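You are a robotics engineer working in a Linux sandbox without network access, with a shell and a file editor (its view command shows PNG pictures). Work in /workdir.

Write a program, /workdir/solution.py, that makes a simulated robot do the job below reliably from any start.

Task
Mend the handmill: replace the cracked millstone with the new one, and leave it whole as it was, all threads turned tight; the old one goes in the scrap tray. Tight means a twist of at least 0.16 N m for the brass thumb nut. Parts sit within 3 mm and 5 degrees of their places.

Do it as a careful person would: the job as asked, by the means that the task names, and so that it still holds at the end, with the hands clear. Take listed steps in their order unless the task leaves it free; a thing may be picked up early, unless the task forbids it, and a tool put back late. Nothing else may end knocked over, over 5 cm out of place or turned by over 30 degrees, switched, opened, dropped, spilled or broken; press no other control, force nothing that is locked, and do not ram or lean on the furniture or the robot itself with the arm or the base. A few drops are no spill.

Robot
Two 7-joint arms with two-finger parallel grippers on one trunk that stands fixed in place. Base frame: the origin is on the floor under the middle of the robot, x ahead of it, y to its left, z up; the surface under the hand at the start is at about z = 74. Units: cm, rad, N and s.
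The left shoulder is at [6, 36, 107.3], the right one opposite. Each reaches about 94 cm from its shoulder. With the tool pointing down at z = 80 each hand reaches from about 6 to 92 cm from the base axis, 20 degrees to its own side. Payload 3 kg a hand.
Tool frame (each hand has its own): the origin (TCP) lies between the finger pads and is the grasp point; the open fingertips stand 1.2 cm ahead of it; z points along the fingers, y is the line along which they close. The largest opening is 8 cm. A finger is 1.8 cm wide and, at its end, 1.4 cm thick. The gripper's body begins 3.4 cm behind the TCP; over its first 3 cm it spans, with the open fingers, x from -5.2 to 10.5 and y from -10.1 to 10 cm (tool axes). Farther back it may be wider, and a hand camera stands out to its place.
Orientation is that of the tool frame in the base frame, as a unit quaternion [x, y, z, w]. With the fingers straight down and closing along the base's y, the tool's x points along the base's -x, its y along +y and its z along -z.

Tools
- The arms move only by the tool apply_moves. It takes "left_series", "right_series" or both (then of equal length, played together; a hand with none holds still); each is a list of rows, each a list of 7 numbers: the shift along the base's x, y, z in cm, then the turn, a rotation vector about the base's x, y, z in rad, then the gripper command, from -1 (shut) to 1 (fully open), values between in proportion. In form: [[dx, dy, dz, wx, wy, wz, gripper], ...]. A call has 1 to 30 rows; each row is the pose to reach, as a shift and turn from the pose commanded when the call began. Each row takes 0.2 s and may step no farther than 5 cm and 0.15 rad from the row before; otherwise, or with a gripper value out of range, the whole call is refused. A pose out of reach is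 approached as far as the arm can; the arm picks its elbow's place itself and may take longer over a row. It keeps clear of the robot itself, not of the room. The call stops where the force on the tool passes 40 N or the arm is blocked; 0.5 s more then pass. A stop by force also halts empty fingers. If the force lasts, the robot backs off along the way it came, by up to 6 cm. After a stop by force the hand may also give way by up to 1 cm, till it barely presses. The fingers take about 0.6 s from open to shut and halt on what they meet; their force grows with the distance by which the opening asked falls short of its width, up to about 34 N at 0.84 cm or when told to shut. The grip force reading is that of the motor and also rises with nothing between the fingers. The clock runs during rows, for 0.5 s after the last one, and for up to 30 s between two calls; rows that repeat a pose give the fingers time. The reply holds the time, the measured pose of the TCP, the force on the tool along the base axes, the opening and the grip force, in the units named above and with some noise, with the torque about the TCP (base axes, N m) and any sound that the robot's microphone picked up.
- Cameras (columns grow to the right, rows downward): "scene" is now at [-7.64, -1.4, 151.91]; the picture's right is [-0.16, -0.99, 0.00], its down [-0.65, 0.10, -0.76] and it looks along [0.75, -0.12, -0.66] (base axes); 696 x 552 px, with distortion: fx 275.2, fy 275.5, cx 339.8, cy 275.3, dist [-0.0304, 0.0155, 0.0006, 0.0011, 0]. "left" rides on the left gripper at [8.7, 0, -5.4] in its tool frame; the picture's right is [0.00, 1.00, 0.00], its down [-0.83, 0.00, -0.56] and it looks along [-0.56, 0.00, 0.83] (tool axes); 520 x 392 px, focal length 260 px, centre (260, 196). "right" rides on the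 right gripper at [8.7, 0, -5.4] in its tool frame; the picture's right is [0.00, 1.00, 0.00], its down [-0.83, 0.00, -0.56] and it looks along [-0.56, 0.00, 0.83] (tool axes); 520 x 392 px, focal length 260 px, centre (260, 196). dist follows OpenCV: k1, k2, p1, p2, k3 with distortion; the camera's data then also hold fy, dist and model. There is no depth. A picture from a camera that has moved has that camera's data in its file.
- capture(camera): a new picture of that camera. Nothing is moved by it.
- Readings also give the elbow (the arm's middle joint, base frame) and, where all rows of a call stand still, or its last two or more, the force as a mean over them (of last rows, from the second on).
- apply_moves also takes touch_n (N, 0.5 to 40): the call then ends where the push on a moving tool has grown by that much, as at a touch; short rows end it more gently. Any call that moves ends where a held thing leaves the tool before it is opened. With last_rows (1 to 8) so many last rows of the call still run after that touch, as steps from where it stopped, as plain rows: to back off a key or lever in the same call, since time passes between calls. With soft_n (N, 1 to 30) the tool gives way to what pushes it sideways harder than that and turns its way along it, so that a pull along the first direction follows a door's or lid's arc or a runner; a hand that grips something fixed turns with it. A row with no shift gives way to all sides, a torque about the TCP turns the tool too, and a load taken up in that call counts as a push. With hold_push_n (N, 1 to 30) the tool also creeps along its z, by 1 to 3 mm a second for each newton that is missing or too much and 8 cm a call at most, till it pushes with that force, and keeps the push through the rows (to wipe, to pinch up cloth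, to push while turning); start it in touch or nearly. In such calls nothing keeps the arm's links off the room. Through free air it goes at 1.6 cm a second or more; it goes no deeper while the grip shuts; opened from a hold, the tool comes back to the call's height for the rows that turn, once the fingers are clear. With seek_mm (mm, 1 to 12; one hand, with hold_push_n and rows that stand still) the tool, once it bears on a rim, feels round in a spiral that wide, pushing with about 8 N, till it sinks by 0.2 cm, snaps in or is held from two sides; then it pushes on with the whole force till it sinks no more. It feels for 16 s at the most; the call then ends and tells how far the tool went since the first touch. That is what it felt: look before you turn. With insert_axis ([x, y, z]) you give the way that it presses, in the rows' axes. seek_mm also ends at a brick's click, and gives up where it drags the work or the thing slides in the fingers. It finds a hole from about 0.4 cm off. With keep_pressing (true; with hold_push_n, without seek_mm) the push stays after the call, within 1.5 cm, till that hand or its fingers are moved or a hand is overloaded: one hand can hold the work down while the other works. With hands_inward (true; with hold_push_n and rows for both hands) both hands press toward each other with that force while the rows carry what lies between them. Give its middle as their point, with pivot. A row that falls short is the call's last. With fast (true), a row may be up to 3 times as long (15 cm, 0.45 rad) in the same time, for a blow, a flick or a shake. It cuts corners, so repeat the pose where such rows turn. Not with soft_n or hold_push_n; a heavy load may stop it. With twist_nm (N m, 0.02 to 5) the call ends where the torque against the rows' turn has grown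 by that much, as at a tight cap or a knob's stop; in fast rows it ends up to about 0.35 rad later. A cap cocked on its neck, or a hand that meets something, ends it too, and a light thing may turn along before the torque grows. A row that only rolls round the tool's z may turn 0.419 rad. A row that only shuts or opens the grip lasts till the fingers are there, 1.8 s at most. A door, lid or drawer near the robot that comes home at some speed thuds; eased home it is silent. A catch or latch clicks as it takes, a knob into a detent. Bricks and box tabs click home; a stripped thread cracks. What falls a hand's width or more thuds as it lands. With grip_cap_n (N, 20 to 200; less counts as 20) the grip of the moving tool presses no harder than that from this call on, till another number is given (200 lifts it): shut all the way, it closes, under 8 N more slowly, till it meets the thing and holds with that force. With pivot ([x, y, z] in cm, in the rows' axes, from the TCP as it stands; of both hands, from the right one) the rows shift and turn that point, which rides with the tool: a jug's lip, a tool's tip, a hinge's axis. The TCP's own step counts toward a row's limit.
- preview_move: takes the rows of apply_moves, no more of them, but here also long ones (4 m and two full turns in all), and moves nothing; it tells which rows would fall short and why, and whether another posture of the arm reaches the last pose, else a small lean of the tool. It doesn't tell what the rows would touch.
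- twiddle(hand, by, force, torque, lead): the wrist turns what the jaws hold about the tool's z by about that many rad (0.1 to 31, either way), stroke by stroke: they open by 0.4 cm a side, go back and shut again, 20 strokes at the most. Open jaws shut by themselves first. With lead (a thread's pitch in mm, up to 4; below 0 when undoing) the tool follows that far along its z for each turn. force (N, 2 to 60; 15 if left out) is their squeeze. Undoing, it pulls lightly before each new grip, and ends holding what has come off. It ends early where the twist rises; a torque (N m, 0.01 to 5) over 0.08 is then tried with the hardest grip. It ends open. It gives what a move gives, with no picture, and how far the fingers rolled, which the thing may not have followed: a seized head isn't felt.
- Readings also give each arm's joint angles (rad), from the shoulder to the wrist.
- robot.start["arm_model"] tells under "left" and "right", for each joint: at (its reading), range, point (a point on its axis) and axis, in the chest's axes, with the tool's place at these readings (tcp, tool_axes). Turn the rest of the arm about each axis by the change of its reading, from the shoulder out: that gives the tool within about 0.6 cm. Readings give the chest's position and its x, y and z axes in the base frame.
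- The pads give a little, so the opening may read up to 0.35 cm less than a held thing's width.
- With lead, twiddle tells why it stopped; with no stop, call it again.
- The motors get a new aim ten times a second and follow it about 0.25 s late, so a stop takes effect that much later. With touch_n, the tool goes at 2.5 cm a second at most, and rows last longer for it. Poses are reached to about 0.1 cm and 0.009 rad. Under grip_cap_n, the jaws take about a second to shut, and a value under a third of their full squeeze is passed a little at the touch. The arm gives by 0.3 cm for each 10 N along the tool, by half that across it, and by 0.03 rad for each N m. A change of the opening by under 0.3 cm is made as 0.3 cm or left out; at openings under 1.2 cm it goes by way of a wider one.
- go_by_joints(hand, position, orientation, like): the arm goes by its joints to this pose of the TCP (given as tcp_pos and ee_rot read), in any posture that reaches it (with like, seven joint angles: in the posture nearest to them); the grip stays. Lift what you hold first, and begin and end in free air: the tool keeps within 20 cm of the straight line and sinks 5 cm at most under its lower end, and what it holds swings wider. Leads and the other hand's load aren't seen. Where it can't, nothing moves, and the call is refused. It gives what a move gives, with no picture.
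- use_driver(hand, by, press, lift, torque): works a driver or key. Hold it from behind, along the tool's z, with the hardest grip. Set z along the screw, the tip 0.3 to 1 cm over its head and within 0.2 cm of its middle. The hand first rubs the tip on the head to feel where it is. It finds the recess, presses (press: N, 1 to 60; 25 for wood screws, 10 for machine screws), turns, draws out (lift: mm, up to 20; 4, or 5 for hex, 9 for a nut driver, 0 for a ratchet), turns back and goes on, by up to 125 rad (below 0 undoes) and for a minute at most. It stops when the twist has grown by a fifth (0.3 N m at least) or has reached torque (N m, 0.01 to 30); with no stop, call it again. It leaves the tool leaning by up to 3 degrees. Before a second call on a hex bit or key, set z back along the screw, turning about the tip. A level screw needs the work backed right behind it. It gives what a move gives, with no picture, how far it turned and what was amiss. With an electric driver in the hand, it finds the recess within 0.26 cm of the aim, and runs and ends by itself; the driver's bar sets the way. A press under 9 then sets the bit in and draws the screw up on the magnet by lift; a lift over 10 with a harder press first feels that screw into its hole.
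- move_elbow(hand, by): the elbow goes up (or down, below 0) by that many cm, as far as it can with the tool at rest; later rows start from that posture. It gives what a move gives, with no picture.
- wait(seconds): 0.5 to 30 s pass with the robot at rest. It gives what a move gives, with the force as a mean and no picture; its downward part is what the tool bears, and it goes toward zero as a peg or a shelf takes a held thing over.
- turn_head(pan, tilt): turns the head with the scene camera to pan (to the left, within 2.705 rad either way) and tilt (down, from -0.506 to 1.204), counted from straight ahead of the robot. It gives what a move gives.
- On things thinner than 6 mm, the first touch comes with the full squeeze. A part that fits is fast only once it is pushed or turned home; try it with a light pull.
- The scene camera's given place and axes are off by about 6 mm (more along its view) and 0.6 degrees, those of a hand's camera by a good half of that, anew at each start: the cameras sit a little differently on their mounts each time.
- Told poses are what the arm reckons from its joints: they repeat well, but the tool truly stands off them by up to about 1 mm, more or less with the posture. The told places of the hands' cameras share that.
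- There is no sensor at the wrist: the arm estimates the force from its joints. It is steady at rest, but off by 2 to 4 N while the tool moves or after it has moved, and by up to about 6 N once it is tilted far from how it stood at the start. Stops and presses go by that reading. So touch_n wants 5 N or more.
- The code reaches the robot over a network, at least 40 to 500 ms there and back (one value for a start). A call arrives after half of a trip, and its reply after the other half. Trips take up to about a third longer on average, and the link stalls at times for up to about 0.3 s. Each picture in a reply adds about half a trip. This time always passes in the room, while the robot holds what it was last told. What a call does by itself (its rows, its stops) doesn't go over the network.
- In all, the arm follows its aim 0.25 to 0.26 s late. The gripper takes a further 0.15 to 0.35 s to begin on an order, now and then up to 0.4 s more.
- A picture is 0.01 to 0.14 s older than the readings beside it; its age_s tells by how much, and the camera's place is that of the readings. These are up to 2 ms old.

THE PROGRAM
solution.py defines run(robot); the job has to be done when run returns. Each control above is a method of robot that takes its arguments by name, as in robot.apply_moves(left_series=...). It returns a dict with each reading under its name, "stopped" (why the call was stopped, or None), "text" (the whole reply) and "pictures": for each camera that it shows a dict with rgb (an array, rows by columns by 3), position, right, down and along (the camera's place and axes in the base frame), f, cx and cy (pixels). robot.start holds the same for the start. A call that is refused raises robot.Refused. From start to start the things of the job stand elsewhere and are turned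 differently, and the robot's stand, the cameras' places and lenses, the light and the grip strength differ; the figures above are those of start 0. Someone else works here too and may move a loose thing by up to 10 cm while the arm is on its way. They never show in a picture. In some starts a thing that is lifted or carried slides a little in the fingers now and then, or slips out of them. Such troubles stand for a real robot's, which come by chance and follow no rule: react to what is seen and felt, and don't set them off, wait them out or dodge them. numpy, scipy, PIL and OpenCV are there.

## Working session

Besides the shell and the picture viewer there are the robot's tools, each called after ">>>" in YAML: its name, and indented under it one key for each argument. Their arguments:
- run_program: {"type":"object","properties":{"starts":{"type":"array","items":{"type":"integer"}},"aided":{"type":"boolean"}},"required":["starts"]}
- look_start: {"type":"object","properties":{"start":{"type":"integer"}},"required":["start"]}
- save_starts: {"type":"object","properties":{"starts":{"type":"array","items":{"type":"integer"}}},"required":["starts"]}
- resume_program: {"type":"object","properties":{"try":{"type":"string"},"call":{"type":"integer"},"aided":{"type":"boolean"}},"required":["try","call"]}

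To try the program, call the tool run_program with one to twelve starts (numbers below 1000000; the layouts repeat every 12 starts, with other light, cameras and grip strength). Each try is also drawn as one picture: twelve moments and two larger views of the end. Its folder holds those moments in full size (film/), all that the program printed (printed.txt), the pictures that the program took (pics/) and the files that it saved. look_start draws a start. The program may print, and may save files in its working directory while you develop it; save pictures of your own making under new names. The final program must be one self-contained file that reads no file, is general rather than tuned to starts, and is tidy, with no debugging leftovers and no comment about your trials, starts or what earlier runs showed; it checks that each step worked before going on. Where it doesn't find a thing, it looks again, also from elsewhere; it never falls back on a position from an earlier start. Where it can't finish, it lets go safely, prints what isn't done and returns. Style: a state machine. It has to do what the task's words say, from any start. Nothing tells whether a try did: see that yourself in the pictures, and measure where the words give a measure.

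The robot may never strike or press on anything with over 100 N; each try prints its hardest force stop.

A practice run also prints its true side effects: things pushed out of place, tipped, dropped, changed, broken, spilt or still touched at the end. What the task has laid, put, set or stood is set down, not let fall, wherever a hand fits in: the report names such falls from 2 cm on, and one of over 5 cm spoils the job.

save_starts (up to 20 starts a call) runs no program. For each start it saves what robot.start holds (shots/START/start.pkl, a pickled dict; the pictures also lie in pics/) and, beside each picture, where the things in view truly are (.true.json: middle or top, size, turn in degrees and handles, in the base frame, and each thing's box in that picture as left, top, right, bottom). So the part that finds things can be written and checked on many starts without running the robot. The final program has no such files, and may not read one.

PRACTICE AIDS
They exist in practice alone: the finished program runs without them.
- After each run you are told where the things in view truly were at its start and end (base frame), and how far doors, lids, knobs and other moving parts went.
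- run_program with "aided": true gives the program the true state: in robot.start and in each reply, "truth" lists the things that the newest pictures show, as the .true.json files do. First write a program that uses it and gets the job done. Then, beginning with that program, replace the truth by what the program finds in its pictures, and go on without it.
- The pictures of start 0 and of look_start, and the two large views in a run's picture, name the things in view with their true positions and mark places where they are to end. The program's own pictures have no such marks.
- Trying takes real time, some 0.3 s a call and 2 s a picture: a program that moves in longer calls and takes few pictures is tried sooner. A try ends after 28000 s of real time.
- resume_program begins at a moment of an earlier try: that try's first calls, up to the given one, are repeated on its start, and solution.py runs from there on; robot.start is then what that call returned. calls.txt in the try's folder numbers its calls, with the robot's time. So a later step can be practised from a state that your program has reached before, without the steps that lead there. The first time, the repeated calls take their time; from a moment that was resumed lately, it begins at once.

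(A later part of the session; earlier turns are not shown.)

View /tmp/m.png

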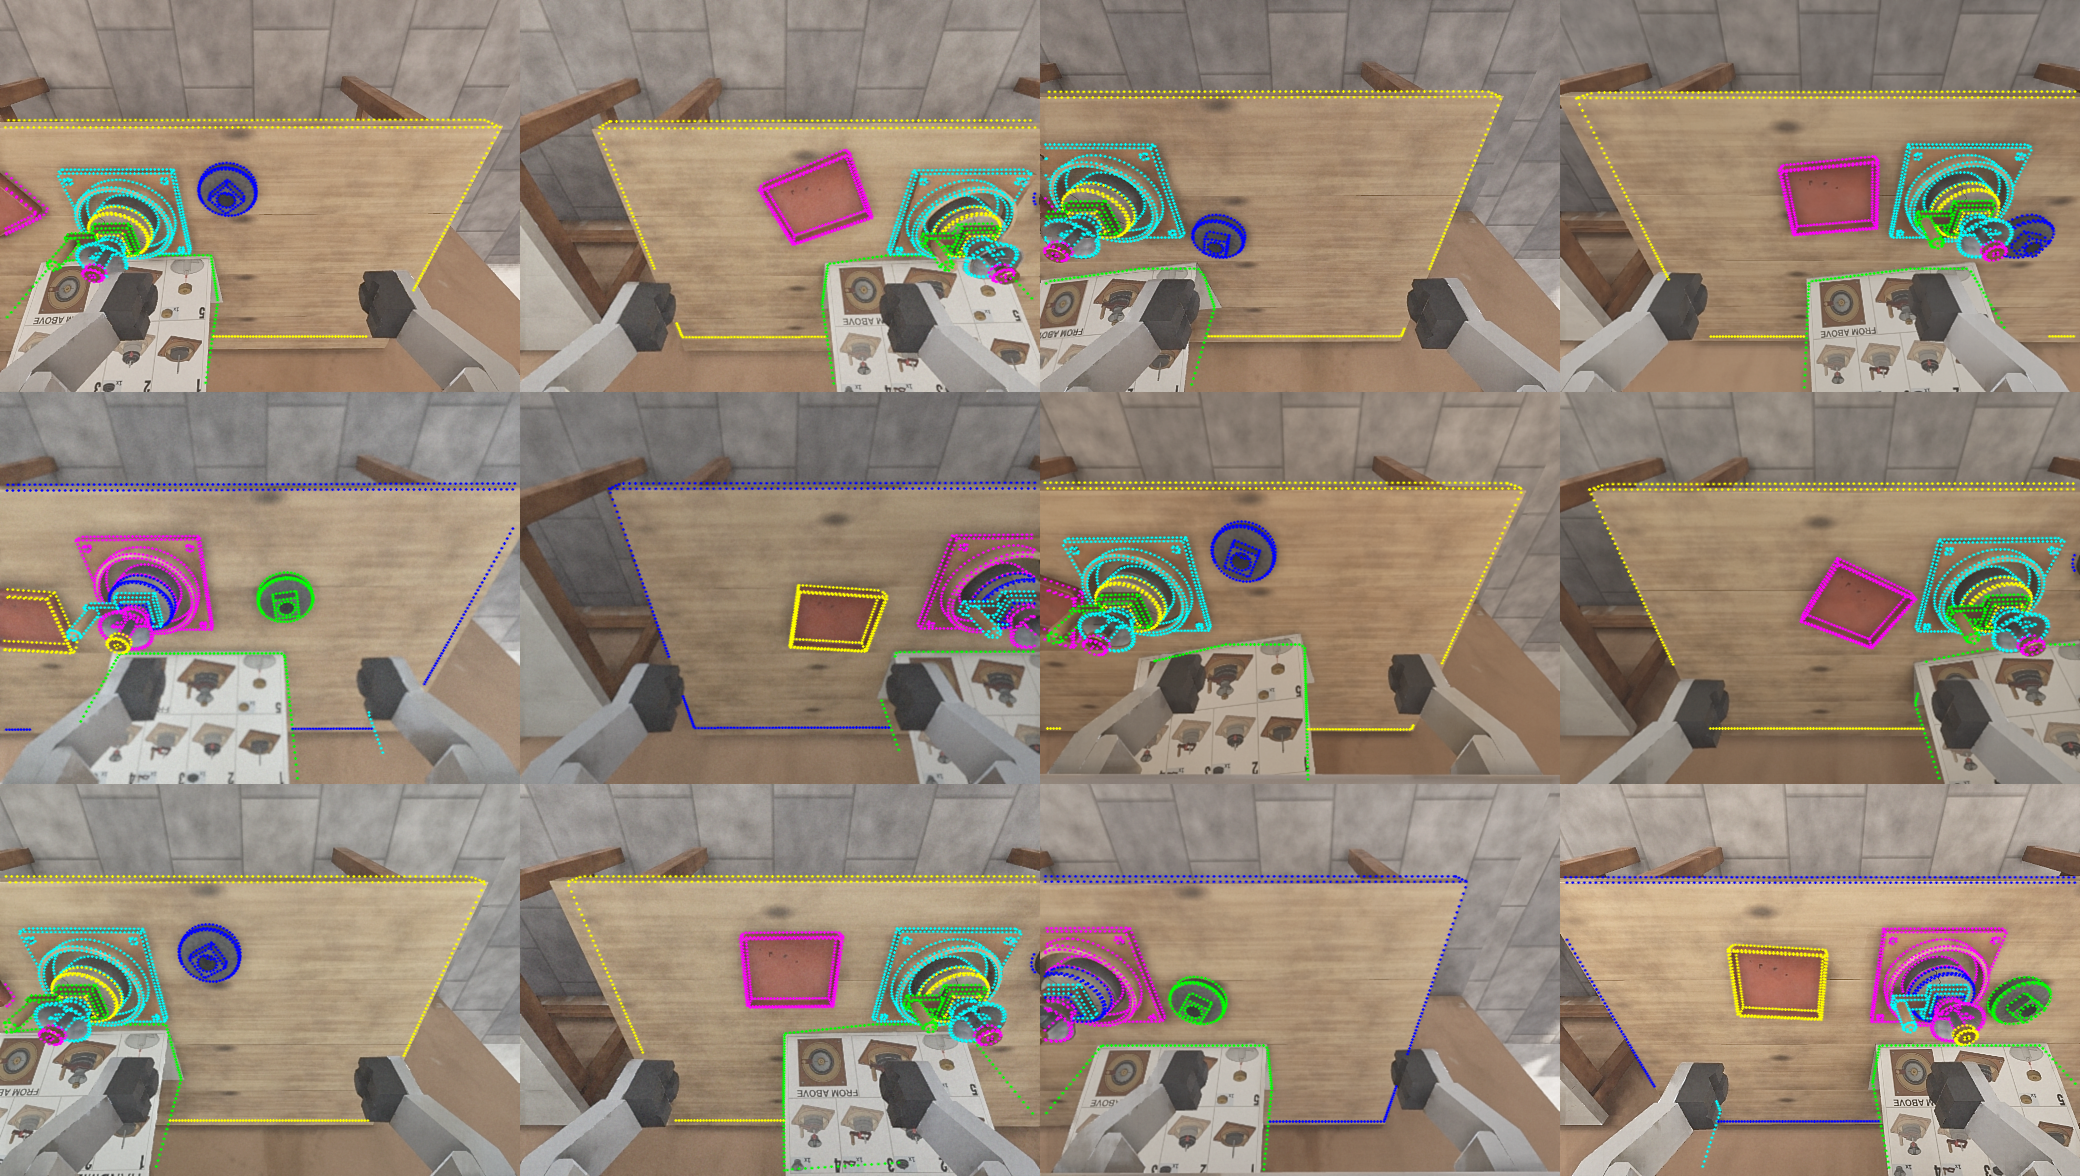

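>>> run_program:
  starts: [0,7]
  aided: true

```text
start 0: the program ran to its end; ended at 1459 s after 717 calls; force stops 0; side effects: none; picture: runs/010_start0/film.png
truly, at the start (base frame, cm): new millstone middle [83.9, 13.8, 76.2], turned 167.0 degrees; wooden handmill crank middle [73.0, -8.0, 84.9], turned -90.0 degrees; tin handmill hopper middle [73.0, -5.0, 85.8], turned -90.0 degrees; brass thumb nut middle [73.0, -5.0, 89.7], turned -90.0 degrees; cracked millstone middle [73.0, -5.0, 81.2], turned -90.0 degrees; scrap top [73.4, -29.3, 74.4], turned -84.0 degrees; scrap tray middle [73.4, -29.3, 75.3], turned -84.0 degrees
truly, at the end (base frame, cm): new millstone middle [73.0, -5.0, 81.2], turned 1.0 degrees; wooden handmill crank middle [73.0, -7.9, 84.9], turned -89.0 degrees; tin handmill hopper middle [73.0, -5.0, 85.8], turned 90.0 degrees; brass thumb nut middle [73.0, -5.0, 89.7], turned -32.0 degrees; cracked millstone middle [73.3, -29.7, 76.6], turned -129.0 degrees; scrap top [73.4, -29.3, 74.4], turned -84.0 degrees; scrap tray middle [73.4, -29.3, 75.3], turned -84.0 degrees
The mill is whole and tight with the new stone in it; the cracked one is in the scrap tray.

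start 7: the program ran to its end; ended at 721 s after 427 calls; force stops 0; side effects: none; picture: runs/010_start7/film.png
truly, at the start (base frame, cm): new millstone middle [71.6, 25.9, 76.2], turned -49.0 degrees; wooden handmill crank middle [78.0, 2.0, 84.9], turned -90.0 degrees; tin handmill hopper middle [78.0, 5.0, 85.8], turned -90.0 degrees; brass thumb nut middle [78.0, 5.0, 89.7], turned -90.0 degrees; cracked millstone middle [78.0, 5.0, 81.2], turned -90.0 degrees; scrap top [73.5, -24.5, 74.4], turned -64.0 degrees; scrap tray middle [73.5, -24.5, 75.3], turned -64.0 degrees
truly, at the end (base frame, cm): new millstone middle [77.9, 5.0, 81.2], turned -90.0 degrees; wooden handmill crank middle [77.9, 2.0, 84.9], turned -90.0 degrees; tin handmill hopper middle [77.0, 6.6, 89.3], turned -125.0 degrees; brass thumb nut middle [76.7, 11.9, 77.4], turned 168.0 degrees; cracked millstone middle [73.9, -24.4, 76.6], turned -64.0 degrees; scrap top [73.5, -24.5, 74.4], turned -64.0 degrees; scrap tray middle [73.5, -24.5, 75.3], turned -64.0 degrees
Not finished, because the hopper can't be found: the hopper isn't in the mill; the thumb nut isn't in the mill; the nut hasn't been tightened.
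```

```bash
cd /workdir && cat > dev/pr.sh <<'E'
#!/bin/bash
# pr.sh run from to width
sed 's/  */ /g; s/\[ /[/g; s/apply_moves the force on the tool changed by as much as was asked; the c/touch/; s/ \[\]$//; s/ cpu [0-9]*//' /workdir/runs/$1/out.txt | awk -v a=${2:-0} -v b=${3:-99999} '($1+0>=a && $1+0<=b) || $1+0==0' | cut -c1-${4:-170}
E
dev/pr.sh 010_start7 | head -150
```

```text
0 0 SURVEY
4 2 locate mill True sup 0.39 [78.13 4.61 81.99] yaw 90.1 tilt 0.0
4 2 locate scrap tray True sup 0.50 [73.71 -24.43 75.31] yaw 115.7 tilt 0.0 | err(0) [0.21 0.07 0.01] yaw -0.3 tt 0
4 2 locate new stone True sup 0.75 [71.52 25.65 76.2 ] yaw -48.2 tilt 0.0 | err(0) [-0.08 -0.25 0. ] yaw 0.8 tt 0
4 2 CALIBRATE
10 16 mill [77.92 4.88 74.02] sup 0.53 [0.2 -0.16 0.3 ] [0.26 -0.49 0.17]
18 36 mill [78.01 5.06 73.95] sup 0.60 [0.03 0.21 0.21] [0.3 0.29 0.35]
18 36 DECIDE
19 36 plan thumb nut TABLE ('left', 'pick', array([78.01, 5.06, 90.15, -0. , -0. , 0. , -0.79]), 'put', array([78. , 40. , 75.3 , -0. , -0. , 0. , -0.79]), 5.529999999999
19 36 APPROACH
23 45 mill [78. 5.07 73.96] sup 0.62
23 45 confirm thumb nut True MILL sup 0.82 ag 0.77 [78. 5.07 89.66] yaw -0.7 tilt 0.0 | err(0) [-0. 0.07 -0.04] yaw -0.0 tt 0
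23 45 GRIP
26 49 mill [78.03 5.06 73.95] sup 0.60
26 49 confirm thumb nut True MILL sup 0.86 ag 0.70 [78.03 5.06 89.65] yaw -1.0 tilt 0.0 | err(0) [0.03 0.06 -0.05] yaw -0.0 tt 0
31 54 UNSCREW
63 104 stop apply_moves stopped in row 5 (left hand): the force on the tool changed [78.01 4.97 90.7 ] F [-2.4, -1.1, -0.4]
72 118 stop apply_moves stopped in row 5 (left hand): the force on the tool changed [77.98 4.93 90.76] F [-1.8, -1.5, 1.2]
79 131 stop apply_moves stopped in row 4 (left hand): the force on the tool changed [78.01 4.98 90.8 ] F [-1.5, -1.1, 1.2]
87 144 LIFT
89 145 held [-0.04 0.08 1.32] w 3.13 sup 0.66 [78.04 5.08 92.12] yaw 122.6 tilt 0.6 | err(0) [0.04 0.08 -0.08] yaw 0.0 tt 0
89 145 CARRY
90 147 stop apply_moves stopped in row 5 (left hand): the held thing left the tool; [77.96 14.32 92.62] F [-1.2, -2.1, 1.7]
90 147 !! Trouble('a part slipped from the fingers')
90 147 RECOVER
92 150 DECIDE
92 150 FIND
99 160 locate thumb nut True sup 0.50 [76.67 12.41 76.86] yaw 90.0 tilt 60.1 | err(0) [-0.03 0.51 -0.54] yaw -0.0 tt 121
99 160 DECIDE
99 160 plan thumb nut TABLE None
100 160 plan hopper TABLE ('left', 'pick', array([78.03, 5.06, 88.15, 0. , 0. , -0. , -0.78]), 'put', array([80. , 40. , 79.35, -0. , -0. , 0. , -0.78]), 4.2)
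100 160 APPROACH
104 174 mill [77.98 5.08 73.96] sup 0.61
104 174 confirm hopper True MILL sup 0.74 ag 1.00 [77.98 5.08 85.76] yaw -90.1 tilt 0.0 | err(0) [-0.02 0.08 -0.04] yaw -0.1 tt 0
104 174 GRIP
107 178 mill [78. 5.06 73.96] sup 0.54
107 178 confirm hopper True MILL sup 0.64 ag 1.00 [78. 5.06 85.76] yaw -90.0 tilt 0.0 | err(0) [-0. 0.06 -0.04] yaw 0.0 tt 0
111 182 LIFT
113 186 held [0.06 -0. 5.39] w 1.77 sup 0.55 [78.06 5.2 94.25] yaw -91.2 tilt 0.2 | err(0) [0.06 0.1 -0.05] yaw -0.2 tt 0
113 186 CARRY
116 197 SET_DOWN
117 197 held [0.05 -0.05 5.43] w 1.77 sup 0.60 [80.06 40.07 80.43] yaw -89.8 tilt 0.3 | err(0) [-0.04 0.07 -0.07] yaw -0.8 tt 0
119 201 stop apply_moves stopped in row 8 (left hand): the force on the tool changed [79.97 39.96 79.33] F [-1.7, -2.5, 1.2]
119 201 RELEASE
122 206 confirm hopper True TABLE sup 0.74 ag 1.00 [80. 40.02 76.95] yaw -89.3 tilt 0.0 | err(0) [-0. 0.12 -0.05] yaw -0.3 tt 0
122 206 DECIDE
122 206 plan thumb nut TABLE None
123 206 right hand would fall short: row 3, 4 (row 3: joint 7 at its end (1 is at the shoulder); short by 3.8 cm and 1.047 rad; another posture of the arm rea
124 206 right hand would fall short: row 3, 4 (row 3: joint 7 at its end (1 is at the shoulder); short by 3.8 cm and 1.047 rad; another posture of the arm rea
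125 206 plan crank TABLE ('right', 'pick', array([78.03, -2.94, 87.36, 0. , -0. , 0. , 0. ]), 'put', array([78.95, -40.02, 80.15, -0. , -0. , 0. , -1.57]), 4.4)
125 206 APPROACH
129 216 mill [77.97 4.92 73.99] sup 0.56
129 216 confirm crank True MILL sup 0.71 ag 0.80 [77.95 1.97 84.94] yaw -90.3 tilt 0.0 | err(0) [-0.05 -0.03 0.04] yaw -0.3 tt 0
129 216 GRIP
132 220 mill [77.94 4.94 74.01] sup 0.51
132 220 confirm crank True MILL sup 0.66 ag 0.80 [77.92 1.99 84.96] yaw -90.2 tilt 0.0 | err(0) [-0.08 -0.01 0.06] yaw -0.2 tt 0
136 224 LIFT
138 228 held [8.01 -0.06 6.25] w 2.01 sup 0.65 [77.97 2.09 95.01] yaw -90.2 tilt 0.5 | err(0) [-0.03 -0.01 0.01] yaw -0.2 tt 0
138 228 CARRY
141 240 SET_DOWN
142 240 held [7.96 -0.05 6.23] w 2.01 sup 0.62 [83.96 -40.02 81.16] yaw -179.8 tilt 0.2 | err(0) [-0.04 -0.02 0.06] yaw -0.8 tt 0
144 244 stop apply_moves stopped in row 7 (right hand): the force on the tool changed [79.06 -39.96 80.27] F [0.6, -1.9, 1.8]
144 244 RELEASE
147 248 confirm crank True TABLE sup 0.72 ag 0.75 [83.96 -39.97 77.75] yaw -179.8 tilt 0.0 | err(0) [-0.14 -0.07 0.05] yaw -0.8 tt 0
147 248 DECIDE
147 248 plan thumb nut TABLE None
148 248 right hand would fall short: row 4, 5, 6 (row 4: joint 7 at its end (1 is at the shoulder); short by 3.7 cm and 1.85 rad; another posture of the arm r
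149 248 right hand would fall short: row 4, 5, 6 (row 4: joint 7 at its end (1 is at the shoulder); short by 3.7 cm and 1.85 rad; another posture of the arm r
150 248 right hand would fall short: row 4, 5, 6, 7 (row 4: joint 7 at its end (1 is at the shoulder); short by 3.7 cm and 1.85 rad; another posture of the ar
151 248 right hand would fall short: row 4, 5, 6, 7 (row 4: joint 7 at its end (1 is at the shoulder); short by 3.7 cm and 1.85 rad; another posture of the ar
152 248 right hand would fall short: row 4, 5, 6, 7, 8 (row 4: joint 7 at its end (1 is at the shoulder); short by 3.7 cm and 1.85 rad; another posture of the
153 248 right hand would fall short: row 4, 5, 6 (row 4: joint 7 at its end (1 is at the shoulder); short by 3.7 cm and 1.85 rad; another posture of the arm r
154 248 right hand would fall short: row 4, 5, 6, 7, 8 (row 4: joint 7 at its end (1 is at the shoulder); short by 3.7 cm and 1.85 rad; another posture of the
155 248 right hand would fall short: row 4, 5, 6, 7, 8 (row 4: joint 7 at its end (1 is at the shoulder); short by 3.7 cm and 1.85 rad; another posture of the
156 248 plan cracked stone TRAY ('right', 'pick', array([77.94, 4.32, 82.96, 0.63, 0. , -0. , -1.57]), 'put', array([73.98, -24.99, 78.35, 0.57, 0.27, -0. , -1.12]), 7.0)
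156 248 APPROACH
159 254 mill [77.91 4.93 74.03] sup 0.53
159 254 confirm cracked stone True MILL sup 0.82 ag 1.00 [77.91 4.93 81.23] yaw -90.3 tilt 0.0 | err(0) [-0.09 -0.07 0.03] yaw -0.3 tt 0
159 254 GRIP
162 259 mill [77.93 4.95 74.01] sup 0.50
162 259 confirm cracked stone True MILL sup 0.76 ag 1.00 [77.93 4.95 81.21] yaw -90.2 tilt 0.0 | err(0) [-0.07 -0.05 0.01] yaw -0.2 tt 0
164 261 LIFT
167 267 held [0.66 0.06 3.96] w 4.59 sup 0.62 [77.92 5.02 93.55] yaw -90.5 tilt 0.3 | err(0) [-0.08 0.02 0.05] yaw -0.5 tt 0
167 267 CARRY
170 278 SET_DOWN
171 278 held [0.69 0.02 3.89] w 4.59 sup 0.63 [73.7 -24.37 80.25] yaw -64.5 tilt 0.3 | err(0) [-0.1 0.03 0.05] yaw -0.5 tt 0
171 278 confirm scrap tray True TABLE sup 0.62 ag 0.91 [73.35 -24.57 75.31] yaw 115.3 tilt 0.0 | err(0) [-0.15 -0.07 0.01] yaw -0.7 tt 0
173 282 stop apply_moves stopped in row 7 (right hand): the force on the tool changed [74.09 -25.04 78.33] F [0.4, -1.8, -3.1]
173 282 RELEASE
176 287 confirm cracked stone True TRAY sup 0.69 ag 1.00 [73.73 -24.46 76.55] yaw -64.1 tilt 0.0 | err(0) [-0.17 -0.06 -0.05] yaw -0.1 tt 0
176 287 DECIDE
176 287 plan thumb nut TABLE None
177 287 plan new stone MILL ('left', 'pick', array([71.06, 25.24, 77.95, 0.42, -0.47, 0. , -2.41]), 'put', array([77.32, 4.95, 82.95, 0. , -0.63, 0. , -3.14]), 7.0)
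177 287 APPROACH
182 299 confirm new stone True TABLE sup 0.84 ag 1.00 [71.63 26. 76.21] yaw -49.1 tilt 0.0 | err(0) [0.03 0.1 0.01] yaw -0.1 tt 0
182 299 GRIP
185 304 confirm new stone True TABLE sup 0.79 ag 1.00 [71.61 26.01 76.15] yaw -48.8 tilt 0.0 | err(0) [0.01 0.11 -0.05] yaw 0.2 tt 0
188 307 LIFT
190 309 held [0.04 -0.63 3.95] w 4.59 sup 0.67 [71.62 26.1 78.64] yaw -48.6 tilt 0.6 | err(0) [0.02 0.1 -0.06] yaw 0.4 tt 0
190 309 CARRY
193 319 FIT
194 319 held [0.09 -0.59 3.95] w 4.59 sup 0.74 [77.85 5. 93.54] yaw -89.9 tilt 0.4 | err(0) [0.05 0.1 -0.06] yaw 0.1 tt 0
194 319 mill [77.91 5.05 74. ] sup 0.46
200 324 held [0.09 -0.58 3.95] w 4.59 sup 0.74 [77.87 5.14 92.87] yaw -90.3 tilt 0.1 | err(0) [0.07 0.04 -0.03] yaw -0.3 tt 0
200 324 mill [77.92 5.06 73.99] sup 0.46
203 334 stop apply_moves stopped in row 20 (left hand): the force on the tool changed [77.35 4.96 82.9 ] F [1.6, -0.8, -3.7]
203 334 RELEASE
206 339 mill [77.99 5.06 74.01] sup 0.55
206 339 confirm new stone True MILL sup 0.71 ag 1.00 [77.99 5.06 81.21] yaw -90.4 tilt 0.0 | err(0) [0.09 0.06 0.01] yaw -0.4 tt 0
206 339 DECIDE
206 339 plan thumb nut TABLE None
207 339 right hand would fall short: row 4 (row 4: the arm would meet the other arm; short by 2.8 cm and 0.122 rad; no clear posture reaches the last pose fro
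208 339 right hand would fall short: row 4 (row 4: the arm would meet the other arm; short by 3.6 cm and 0.14 rad; no clear posture reaches the last pose from
209 339 right hand would fall short: row 4 (row 4: the arm would meet the other arm; short by 6.5 cm and 0.279 rad; no clear posture reaches the last pose fro
210 339 right hand would fall short: row 4 (row 4: the arm would meet the other arm; short by 2.8 cm and 0.122 rad; no clear posture reaches the last pose fro
211 339 right hand would fall short: row 4 (row 4: the arm would meet the other arm; short by 3.6 cm and 0.14 rad; no clear posture reaches the last pose from
212 339 right hand would fall short: row 4 (row 4: the arm would meet the other arm; short by 6.5 cm and 0.279 rad; no clear posture reaches the last pose fro
213 339 right hand would fall short: row 4 (row 4: the arm would meet the other arm; short by 8.7 cm and 0.384 rad; no clear posture reaches the last pose fro
214 339 right hand would fall short: row 4 (row 4: the arm would meet the other arm; short by 2.8 cm and 0.122 rad; no clear posture reaches the last pose fro
215 339 right hand would fall short: row 4 (row 4: the arm would meet the other arm; short by 3.4 cm and 0.14 rad; no clear posture reaches the last pose from
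216 339 right hand would fall short: row 3 (row 3: the arm would meet the other arm; short by 3.2 cm and 0.14 rad; no clear posture reaches the last pose from
217 339 right hand would fall short: row 3 (row 3: the arm would meet the other arm; short by 3.0 cm and 0.122 rad; no clear posture reaches the last pose fro
218 339 right hand would fall short: row 3 (row 3: the arm would meet the other arm; short by 3.4 cm and 0.14 rad; no clear posture reaches the last pose from
219 339 right hand would fall short: row 4 (row 4: the arm would meet the other arm; short by 1.9 cm and 0.07 rad; no clear posture reaches the last pose from
220 339 right hand would fall short: row 4 (row 4: the arm would meet the other arm; short by 2.8 cm and 0.122 rad; no clear posture reaches the last pose fro
221 339 right hand would fall short: row 4 (row 4: the arm would meet the other arm; short by 6.5 cm and 0.279 rad; no clear posture reaches the last pose fro
222 339 right hand would fall short: row 4 (row 4: the arm would meet the other arm; short by 3.6 cm and 0.14 rad; no clear posture reaches the last pose from
223 339 right hand would fall short: row 4 (row 4: the arm would meet the other arm; short by 6.5 cm and 0.279 rad; no clear posture reaches the last pose fro
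224 339 right hand would fall short: row 4 (row 4: the arm would meet the other arm; short by 4.5 cm and 0.82 rad; no clear posture reaches the last pose from
225 339 right hand would fall short: row 4 (row 4: the arm would meet the other arm; short by 8.7 cm and 0.384 rad; no clear posture reaches the last pose fro
226 339 right hand would fall short: row 4 (row 4: the arm would meet the other arm; short by 2.8 cm and 0.122 rad; no clear posture reaches the last pose fro
227 339 right hand would fall short: row 6 (row 6: the arm would meet the other arm; short by 10.0 cm and 0.471 rad; no clear posture reaches the last pose fr
228 339 right hand would fall short: row 4 (row 4: the arm would meet the other arm; short by 3.4 cm and 0.14 rad; no clear posture reaches the last pose from
229 339 right hand would fall short: row 3 (row 3: the arm would meet the other arm; short by 3.2 cm and 0.14 rad; no clear posture reaches the last pose from
230 339 right hand would fall short: row 3 (row 3: the arm would meet the other arm; short by 3.0 cm and 0.122 rad; no clear posture reaches the last pose fro
231 339 right hand would fall short: row 3 (row 3: the arm would meet the other arm; short by 3.4 cm and 0.14 rad; no clear posture reaches the last pose from
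232 339 right hand would fall short: row 4 (row 4: the arm would meet the other arm; short by 1.9 cm and 0.07 rad; no clear posture reaches the last pose from
233 339 right hand would fall short: row 4 (row 4: the arm would meet the other arm; short by 2.8 cm and 0.122 rad; no clear posture reaches the last pose fro
234 339 right hand would fall short: row 4 (row 4: the arm would meet the other arm; short by 6.5 cm and 0.279 rad; no clear posture reaches the last pose fro
235 339 right hand would fall short: row 3 (row 3: the arm would meet the other arm; short by 8.5 cm and 0.349 rad; no clear posture reaches the last pose fro
236 339 right hand would fall short: row 4 (row 4: the arm would meet the other arm; short by 8.4 cm and 0.367 rad; no clear posture reaches the last pose fro
237 339 right hand would fall short: row 4 (row 4: the arm would meet the other arm; short by 3.6 cm and 0.14 rad; no clear posture reaches the last pose from
238 339 right hand would fall short: row 4 (row 4: the arm would meet the other arm; short by 6.5 cm and 0.279 rad; no clear posture reaches the last pose fro
239 339 right hand would fall short: row 3 (row 3: the arm would meet the other arm; short by 3.1 cm and 0.122 rad; no clear posture reaches the last pose fro
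240 339 right hand would fall short: row 3 (row 3: the arm would meet the other arm; short by 3.0 cm and 0.122 rad; no clear posture reaches the last pose fro
241 339 right hand would fall short: row 3 (row 3: the arm would meet the other arm; short by 3.2 cm and 0.14 rad; no clear posture reaches the last pose from
242 339 right hand would fall short: row 4 (row 4: the arm would meet the other arm; short by 4.5 cm and 0.82 rad; no clear posture reaches the last pose from
243 339 right hand would fall short: row 4 (row 4: the arm would meet the other arm; short by 8.7 cm and 0.384 rad; no clear posture reaches the last pose fro
244 339 right hand would fall short: row 4 (row 4: the arm would meet the other arm; short by 1.7 cm and 0.07 rad; no clear posture reaches the last pose from
245 339 right hand would fall short: row 4 (row 4: the arm would meet the other arm; short by 2.8 cm and 0.122 rad; no clear posture reaches the last pose fro
```

```bash
cd /workdir && ls . src dev runs | head -120 && wc -l src/* dev/footer.py && cat dev/mk.sh dev/pr.sh
```

```text
.:
dev
pics
runs
shots
solution.py
src
start0

dev:
aided1.py
data.py
dims.pkl
dims.py
events.py
footer.py
geo.py
lib0.py
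lib1.py
mk.sh
mont.py
pr.sh
t1.py
t10.py
t11.py
t2.py
t3.py
t4.py
t5.py
t6.py
t7.py
t8.py
t9.py

runs:
002_start3
003_start3
004_start3
005_start3
006_start3
007_start3
007_start7
008_start0
008_start1
008_start2
008_start3
008_start4
008_start5
009_start0
010_start0
010_start7

src:
a_geometry.py
b_models.py
c_vision.py
d_bench.py
e_arm.py
f_plan.py
g_job.py
  233 src/a_geometry.py
   35 src/b_models.py
  203 src/c_vision.py
  189 src/d_bench.py
  143 src/e_arm.py
  109 src/f_plan.py
  426 src/g_job.py
   80 dev/footer.py
 1418 total
#!/bin/bash
# mk.sh final | dev [extra.py]
cd /workdir
if [ "$1" = final ]; then cat src/[a-z]_*.py > solution.py; else cat src/[a-z]_*.py dev/footer.py $2 > solution.py; fi
python3 -m py_compile solution.py && wc -l solution.py; rm -rf __pycache__
#!/bin/bash
# pr.sh run from to width
sed 's/  */ /g; s/\[ /[/g; s/apply_moves the force on the tool changed by as much as was asked; the c/touch/; s/ \[\]$//; s/ cpu [0-9]*//' /workdir/runs/$1/out.txt | awk -v a=${2:-0} -v b=${3:-99999} '($1+0>=a && $1+0<=b) || $1+0==0' | cut -c1-${4:-170}
```

```bash
cd /workdir && cat src/a_geometry.py src/b_models.py
```

```text
"""Mend the handmill: swap the cracked millstone for the new one.

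A state machine takes the mill apart (nut, hopper, crank, old stone), lays the old stone in the
scrap tray and builds the mill up again round the new one. Things are found by their colours
and measured by laying models of them onto the edges in the hand cameras' pictures.
Units are cm, rad, N and s.
"""
import functools
import itertools
from collections import namedtuple
from enum import Enum

import cv2
import numpy as np
from scipy import ndimage
from scipy.spatial.transform import Rotation

RANDOM = np.random.default_rng(0)
UP = np.array([0.0, 0.0, 1.0])


# ---------------------------------------------------------------- poses

def pose(shift=(0, 0, 0), turn=(0, 0, 0)):
    """A 4 x 4 pose from a shift and a rotation vector."""
    T = np.eye(4)
    T[:3, :3] = cv2.Rodrigues(np.array(turn, float))[0]
    T[:3, 3] = shift
    return T


def level(x=0.0, y=0.0, z=0.0, yaw=0.0):
    return pose((x, y, z), (0, 0, yaw))


def inverse(T):
    return np.linalg.inv(T)


def apply(T, points):
    return np.asarray(points, float) @ T[:3, :3].T + T[:3, 3]


def moved(T, shift=(0, 0, 0), turn=(0, 0, 0)):
    """T shifted, and turned about its own origin, both in the base's axes."""
    return pose(T[:3, 3] + shift, turn) @ pose(-T[:3, 3]) @ T


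def raised(T, by):
    return level(z=by) @ T


def difference(A, B):
    """The shift and the turn (base axes) that lead from A to B."""
    return B[:3, 3] - A[:3, 3], Rotation.from_matrix(B[:3, :3] @ A[:3, :3].T).as_rotvec()


def norm(v):
    return np.linalg.norm(v, axis=-1)


def apart(A, B):
    return norm(A[:3, 3] - B[:3, 3])


def unit(v):
    return v / np.maximum(norm(v), 1e-9)[..., None]


def wrap(angle, period=2 * np.pi):
    return (angle + period / 2) % period - period / 2


def around(count):
    return np.linspace(0, 2 * np.pi, count, endpoint=False)


def yaw_of(T):
    return np.arctan2(T[1, 0] - T[0, 1], T[0, 0] + T[1, 1])


def tilt_of(T):
    return np.arccos(np.clip(T[2, 2], -1, 1))


def standing(T, z):
    """T set upright at a height."""
    return level(*T[:2, 3], z, yaw_of(T))


def spun_towards(T, other, period):
    """Of the poses that look like T, the one nearest to another; period 0 is for a round thing."""
    angle = yaw_of(inverse(T) @ other)
    return T @ level(yaw=angle - wrap(angle, period) if period else angle)


def tool_pose(position, yaw, lean=0.0):
    """Fingers down; at yaw 0 the camera is on the robot's side, and a lean raises it."""
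    return pose(position, (0, 0, yaw)) @ pose(turn=(0, np.pi + lean, 0))


# ---------------------------------------------------------------- shapes

WOOD, GREY, RED, BRASS, STAINED, UNKNOWN = range(6)


class Prism:
    """A convex piece between two level polygons, with another such piece as its hole."""

    def __init__(self, bottom, top, hole=None):
        self.bottom, self.top, self.hole = bottom, top, hole
        sides = unit(np.cross(np.roll(bottom, -1, 0) - bottom, top - bottom))
        self.normals = np.vstack([sides, UP, -UP])
        self.offsets = np.r_[(sides * bottom).sum(1), top[0, 2], -bottom[0, 2]]

    def distance(self, points):
        d = (self.normals @ points.T - self.offsets[:, None]).max(0)
        return d if self.hole is None else np.maximum(d, -self.hole.sideways(points))

    def sideways(self, points):
        """The distance from this piece if it had no top, as a hole has none."""
        return np.delete(self.normals @ points.T - self.offsets[:, None], -2, 0).max(0)

    def span(self, eye, rays):
        """Where rays from the eye enter and leave the piece, as parts of their length."""
        rate = self.normals @ rays.T + 1e-12
        t = (self.offsets - self.normals @ eye)[:, None] / rate
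        return np.where(rate < 0, t, 0).max(0), np.where(rate > 0, t, 1).min(0).clip(max=1)

    def hit(self, eye, rays):
        """Where rays from the eye first cut into the piece; infinite for those that don't."""
        enter, leave = self.span(eye, rays)
        graze = 0.02 / norm(rays)
        if self.hole is not None:
            a, b = self.hole.span(eye, rays)
            enter = np.where((a < enter + graze) & (a < b), np.maximum(b, enter), enter)
        return np.where(leave - np.maximum(enter, 0) > graze, enter, np.inf)

    def edges(self, eye=None):
        """Both ends of the edges; with an eye, only those that are sharp or on the outline."""
        upright = slice(None)
        if eye is not None and len(self.top) > 4:
            facing = self.normals[:-2] @ eye > self.offsets[:-2]
            upright = facing != np.roll(facing, 1)
        return (np.vstack([self.bottom, self.top, self.bottom[upright]]),
                np.vstack([np.roll(self.bottom, -1, 0), np.roll(self.top, -1, 0), self.top[upright]]))


def upright_prism(outline, z0, z1, hole=None, widen=1.0):
    corners = np.c_[outline, np.zeros(len(outline))]
    middle = corners.mean(0)
    return Prism(corners + z0 * UP, middle + widen * (corners - middle) + z1 * UP, hole)


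def drum(radius, z0, z1, hole=None, x=0.0):
    """A cylinder, or with a pair of radii a cone."""
    r0, r1 = np.broadcast_to(radius, 2)
    angles = around(int(16 + 4 * r1))
    return upright_prism(np.c_[x + r0 * np.cos(angles), r0 * np.sin(angles)], z0, z1, hole, r1 / r0)


def block(x0, x1, y0, y1, z0, z1, **more):
    return upright_prism([(x0, y0), (x1, y0), (x1, y1), (x0, y1)], z0, z1, **more)


def slab(half_x, half_y, z0, z1, hole=None, widen=1.0):
    return block(-half_x, half_x, -half_y, half_y, z0, z1, hole=hole, widen=widen)


def along(edges, spacing):
    """Evenly spread points on sets of edges, with the edges' directions."""
    starts, ends = map(np.vstack, zip(*edges))
    length = np.r_[0, np.cumsum(norm(ends - starts))]
    s = np.arange(spacing / 2, length[-1], spacing)
    i = np.searchsorted(length, s) - 1
    way = unit(ends - starts)[i]
    return starts[i] + way * (s - length[i])[:, None], way


class Shape:
    """A rigid body made of prisms, all of one colour or each of its own."""

    def __init__(self, colours, *pieces):
        self.pieces, self.colours = pieces, np.broadcast_to(colours, len(pieces))
        self.holes = list(dict.fromkeys(p.hole for p in pieces if p.hole is not None))
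        corners = np.vstack([ring for p in pieces for ring in (p.bottom, p.top)])
        self.low, self.high = corners.min(0), corners.max(0)
        self.middle = (self.low + self.high) / 2
        self.radius = norm(corners - self.middle).max()
        self.skin = np.vstack([corners, along([p.edges() for p in (*pieces, *self.holes)], 0.6)[0]])

    def dots(self, count=120):
        """Some points of the body that stand out from the table, with their colours."""
        colours = self.colours[np.argmin([abs(p.distance(self.skin)) for p in self.pieces], 0)]
        chosen = RANDOM.choice(np.flatnonzero(colours != WOOD), count)
        return self.skin[chosen], colours[chosen]

    def distance(self, points, limit=3.0):
        """About how far points lie outside the body, up to the limit; below 0 inside it."""
        d = np.full(len(points), limit)
        near = ((points > self.low - limit) & (points < self.high + limit)).all(1)
        if near.any():
            d[near] = np.min([p.distance(points[near]) for p in self.pieces], 0).clip(max=limit)
        return d

    def hit(self, eye, rays):
        """Where rays from the eye first cut into the body, and its colour there."""
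        t = np.full((len(self.pieces), len(rays)), np.inf)
        near = norm(np.cross(unit(rays), self.middle - eye)) <= self.radius
        if near.any():
            t[:, near] = [p.hit(eye, rays[near]) for p in self.pieces]
        return t.min(0), self.colours[t.argmin(0)]

    def hides(self, eye, points):
        return np.isfinite(self.hit(eye, points - eye)[0])

    def edges(self, eye, spacing):
        """Points and directions of the edges that can be seen from the eye."""
        points, ways = along([p.edges(eye) for p in (*self.pieces, *self.holes)], spacing)
        seen = ~self.hides(eye, points)
        return points[seen], ways[seen]


def gap(these, those):
    """The least distance between two sets of (shape, pose) pairs, up to 3 cm."""
    least = 3.0
    for (a, A), (b, B) in itertools.product(these, those):
        if norm(apply(A, a.middle) - apply(B, b.middle)) < a.radius + b.radius + least:
            T = inverse(B) @ A
            least = min(least, b.distance(apply(T, a.skin)).min(), a.distance(apply(inverse(T), b.skin)).min())
    return least


# ---------------------------------------------------------------- models
# A part's origin lies at its foot, on the mill's axis; its x points along the crank.

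SPINDLE_TOP, PITCH, THREAD = 16.0, 0.125, 0.74
FRAME = Shape([STAINED, WOOD] + [GREY] * 7,
              slab(10.78, 10.78, 0, 1.5), drum(9.4, 1.5, 4.2, drum(8.6, 1.49, 4.21)), drum(5.85, 1.5, 5.0),
              drum(0.5, 5.0, 14.7), drum(0.4, 14.7, SPINDLE_TOP - 0.1),
              *[block(x - 0.48, x + 0.48, y - 0.48, y + 0.48, 1.5, 2.0) for x in (-9.2, 9.2) for y in (-9.2, 9.2)])
EYE = drum(1.7, -0.01, 4.41)
STONE = Shape(GREY, drum(5.6, 0, 1.9, EYE), drum((5.6, 5.45), 1.9, 2.2, EYE), slab(2.3, 2.3, 2.2, 4.4, EYE))
CRANK = Shape([RED, RED, WOOD, WOOD],
              slab(3.3, 3.3, 0, 1.3, slab(2.37, 2.37, -0.01, 1.31)), block(3.3, 9.2, -1.07, 1.07, 0, 1.3),
              drum(1.0, 1.3, 6.92, x=8), drum((1.0, 0.6), 6.92, 7.5, x=8))
THROAT = drum(1.38, -0.01, 1.31)
HOPPER = Shape(GREY, drum(1.65, 0, 0.6, THROAT), drum(2.15, 0.6, 1.3, THROAT),
               drum((2.0, 4.2), 1.3, 4.57, drum((1.83, 3.92), 1.29, 4.58)),
               drum(0.9, 2.35, 6.0, drum(0.55, 2.34, 6.01)), slab(2.45, 0.08, 2.4, 3.36, widen=1.26))
BORE = drum(0.43, -0.01, 1.71)
NUT = Shape(BRASS, drum(0.75, 0, 0.57, BORE), drum(1.59, 0.57, 1.6, BORE), drum((1.59, 1.49), 1.6, 1.7, BORE))
TRAY = Shape(RED, slab(8.7, 7.72, 0, 2.55, slab(8.3, 7.33, 0.4, 2.56, widen=1.047), widen=1.034))

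PALM = Shape(UNKNOWN, slab(2.0, 10.1, -4.6, -3.4), slab(2.6, 10.3, -11, -4.6), drum(5.0, -28, -11),
             block(-5.2, -2.8, -1.9, 1.9, -10, -4.4), block(6.7, 10.7, -1.7, 1.7, -8.5, -3.6),
             block(3.0, 10.0, -0.8, 0.8, -10, -7.5))
WRIST = Shape(UNKNOWN, block(0, 15, -8, 8, -27, -15))


@functools.lru_cache(maxsize=64)
def fingers(opening):
    """Both fingers, in the tool's frame."""
    a = opening / 2
    return Shape(UNKNOWN, block(-0.9, 0.9, a, a + 1.4, -1.2, 1.2), block(-0.9, 0.9, -a - 1.4, -a, -1.2, 1.2),
                 block(-1.1, 1.1, a, a + 2.7, -3.6, -1.2), block(-1.1, 1.1, -a - 2.7, -a, -3.6, -1.2))
```

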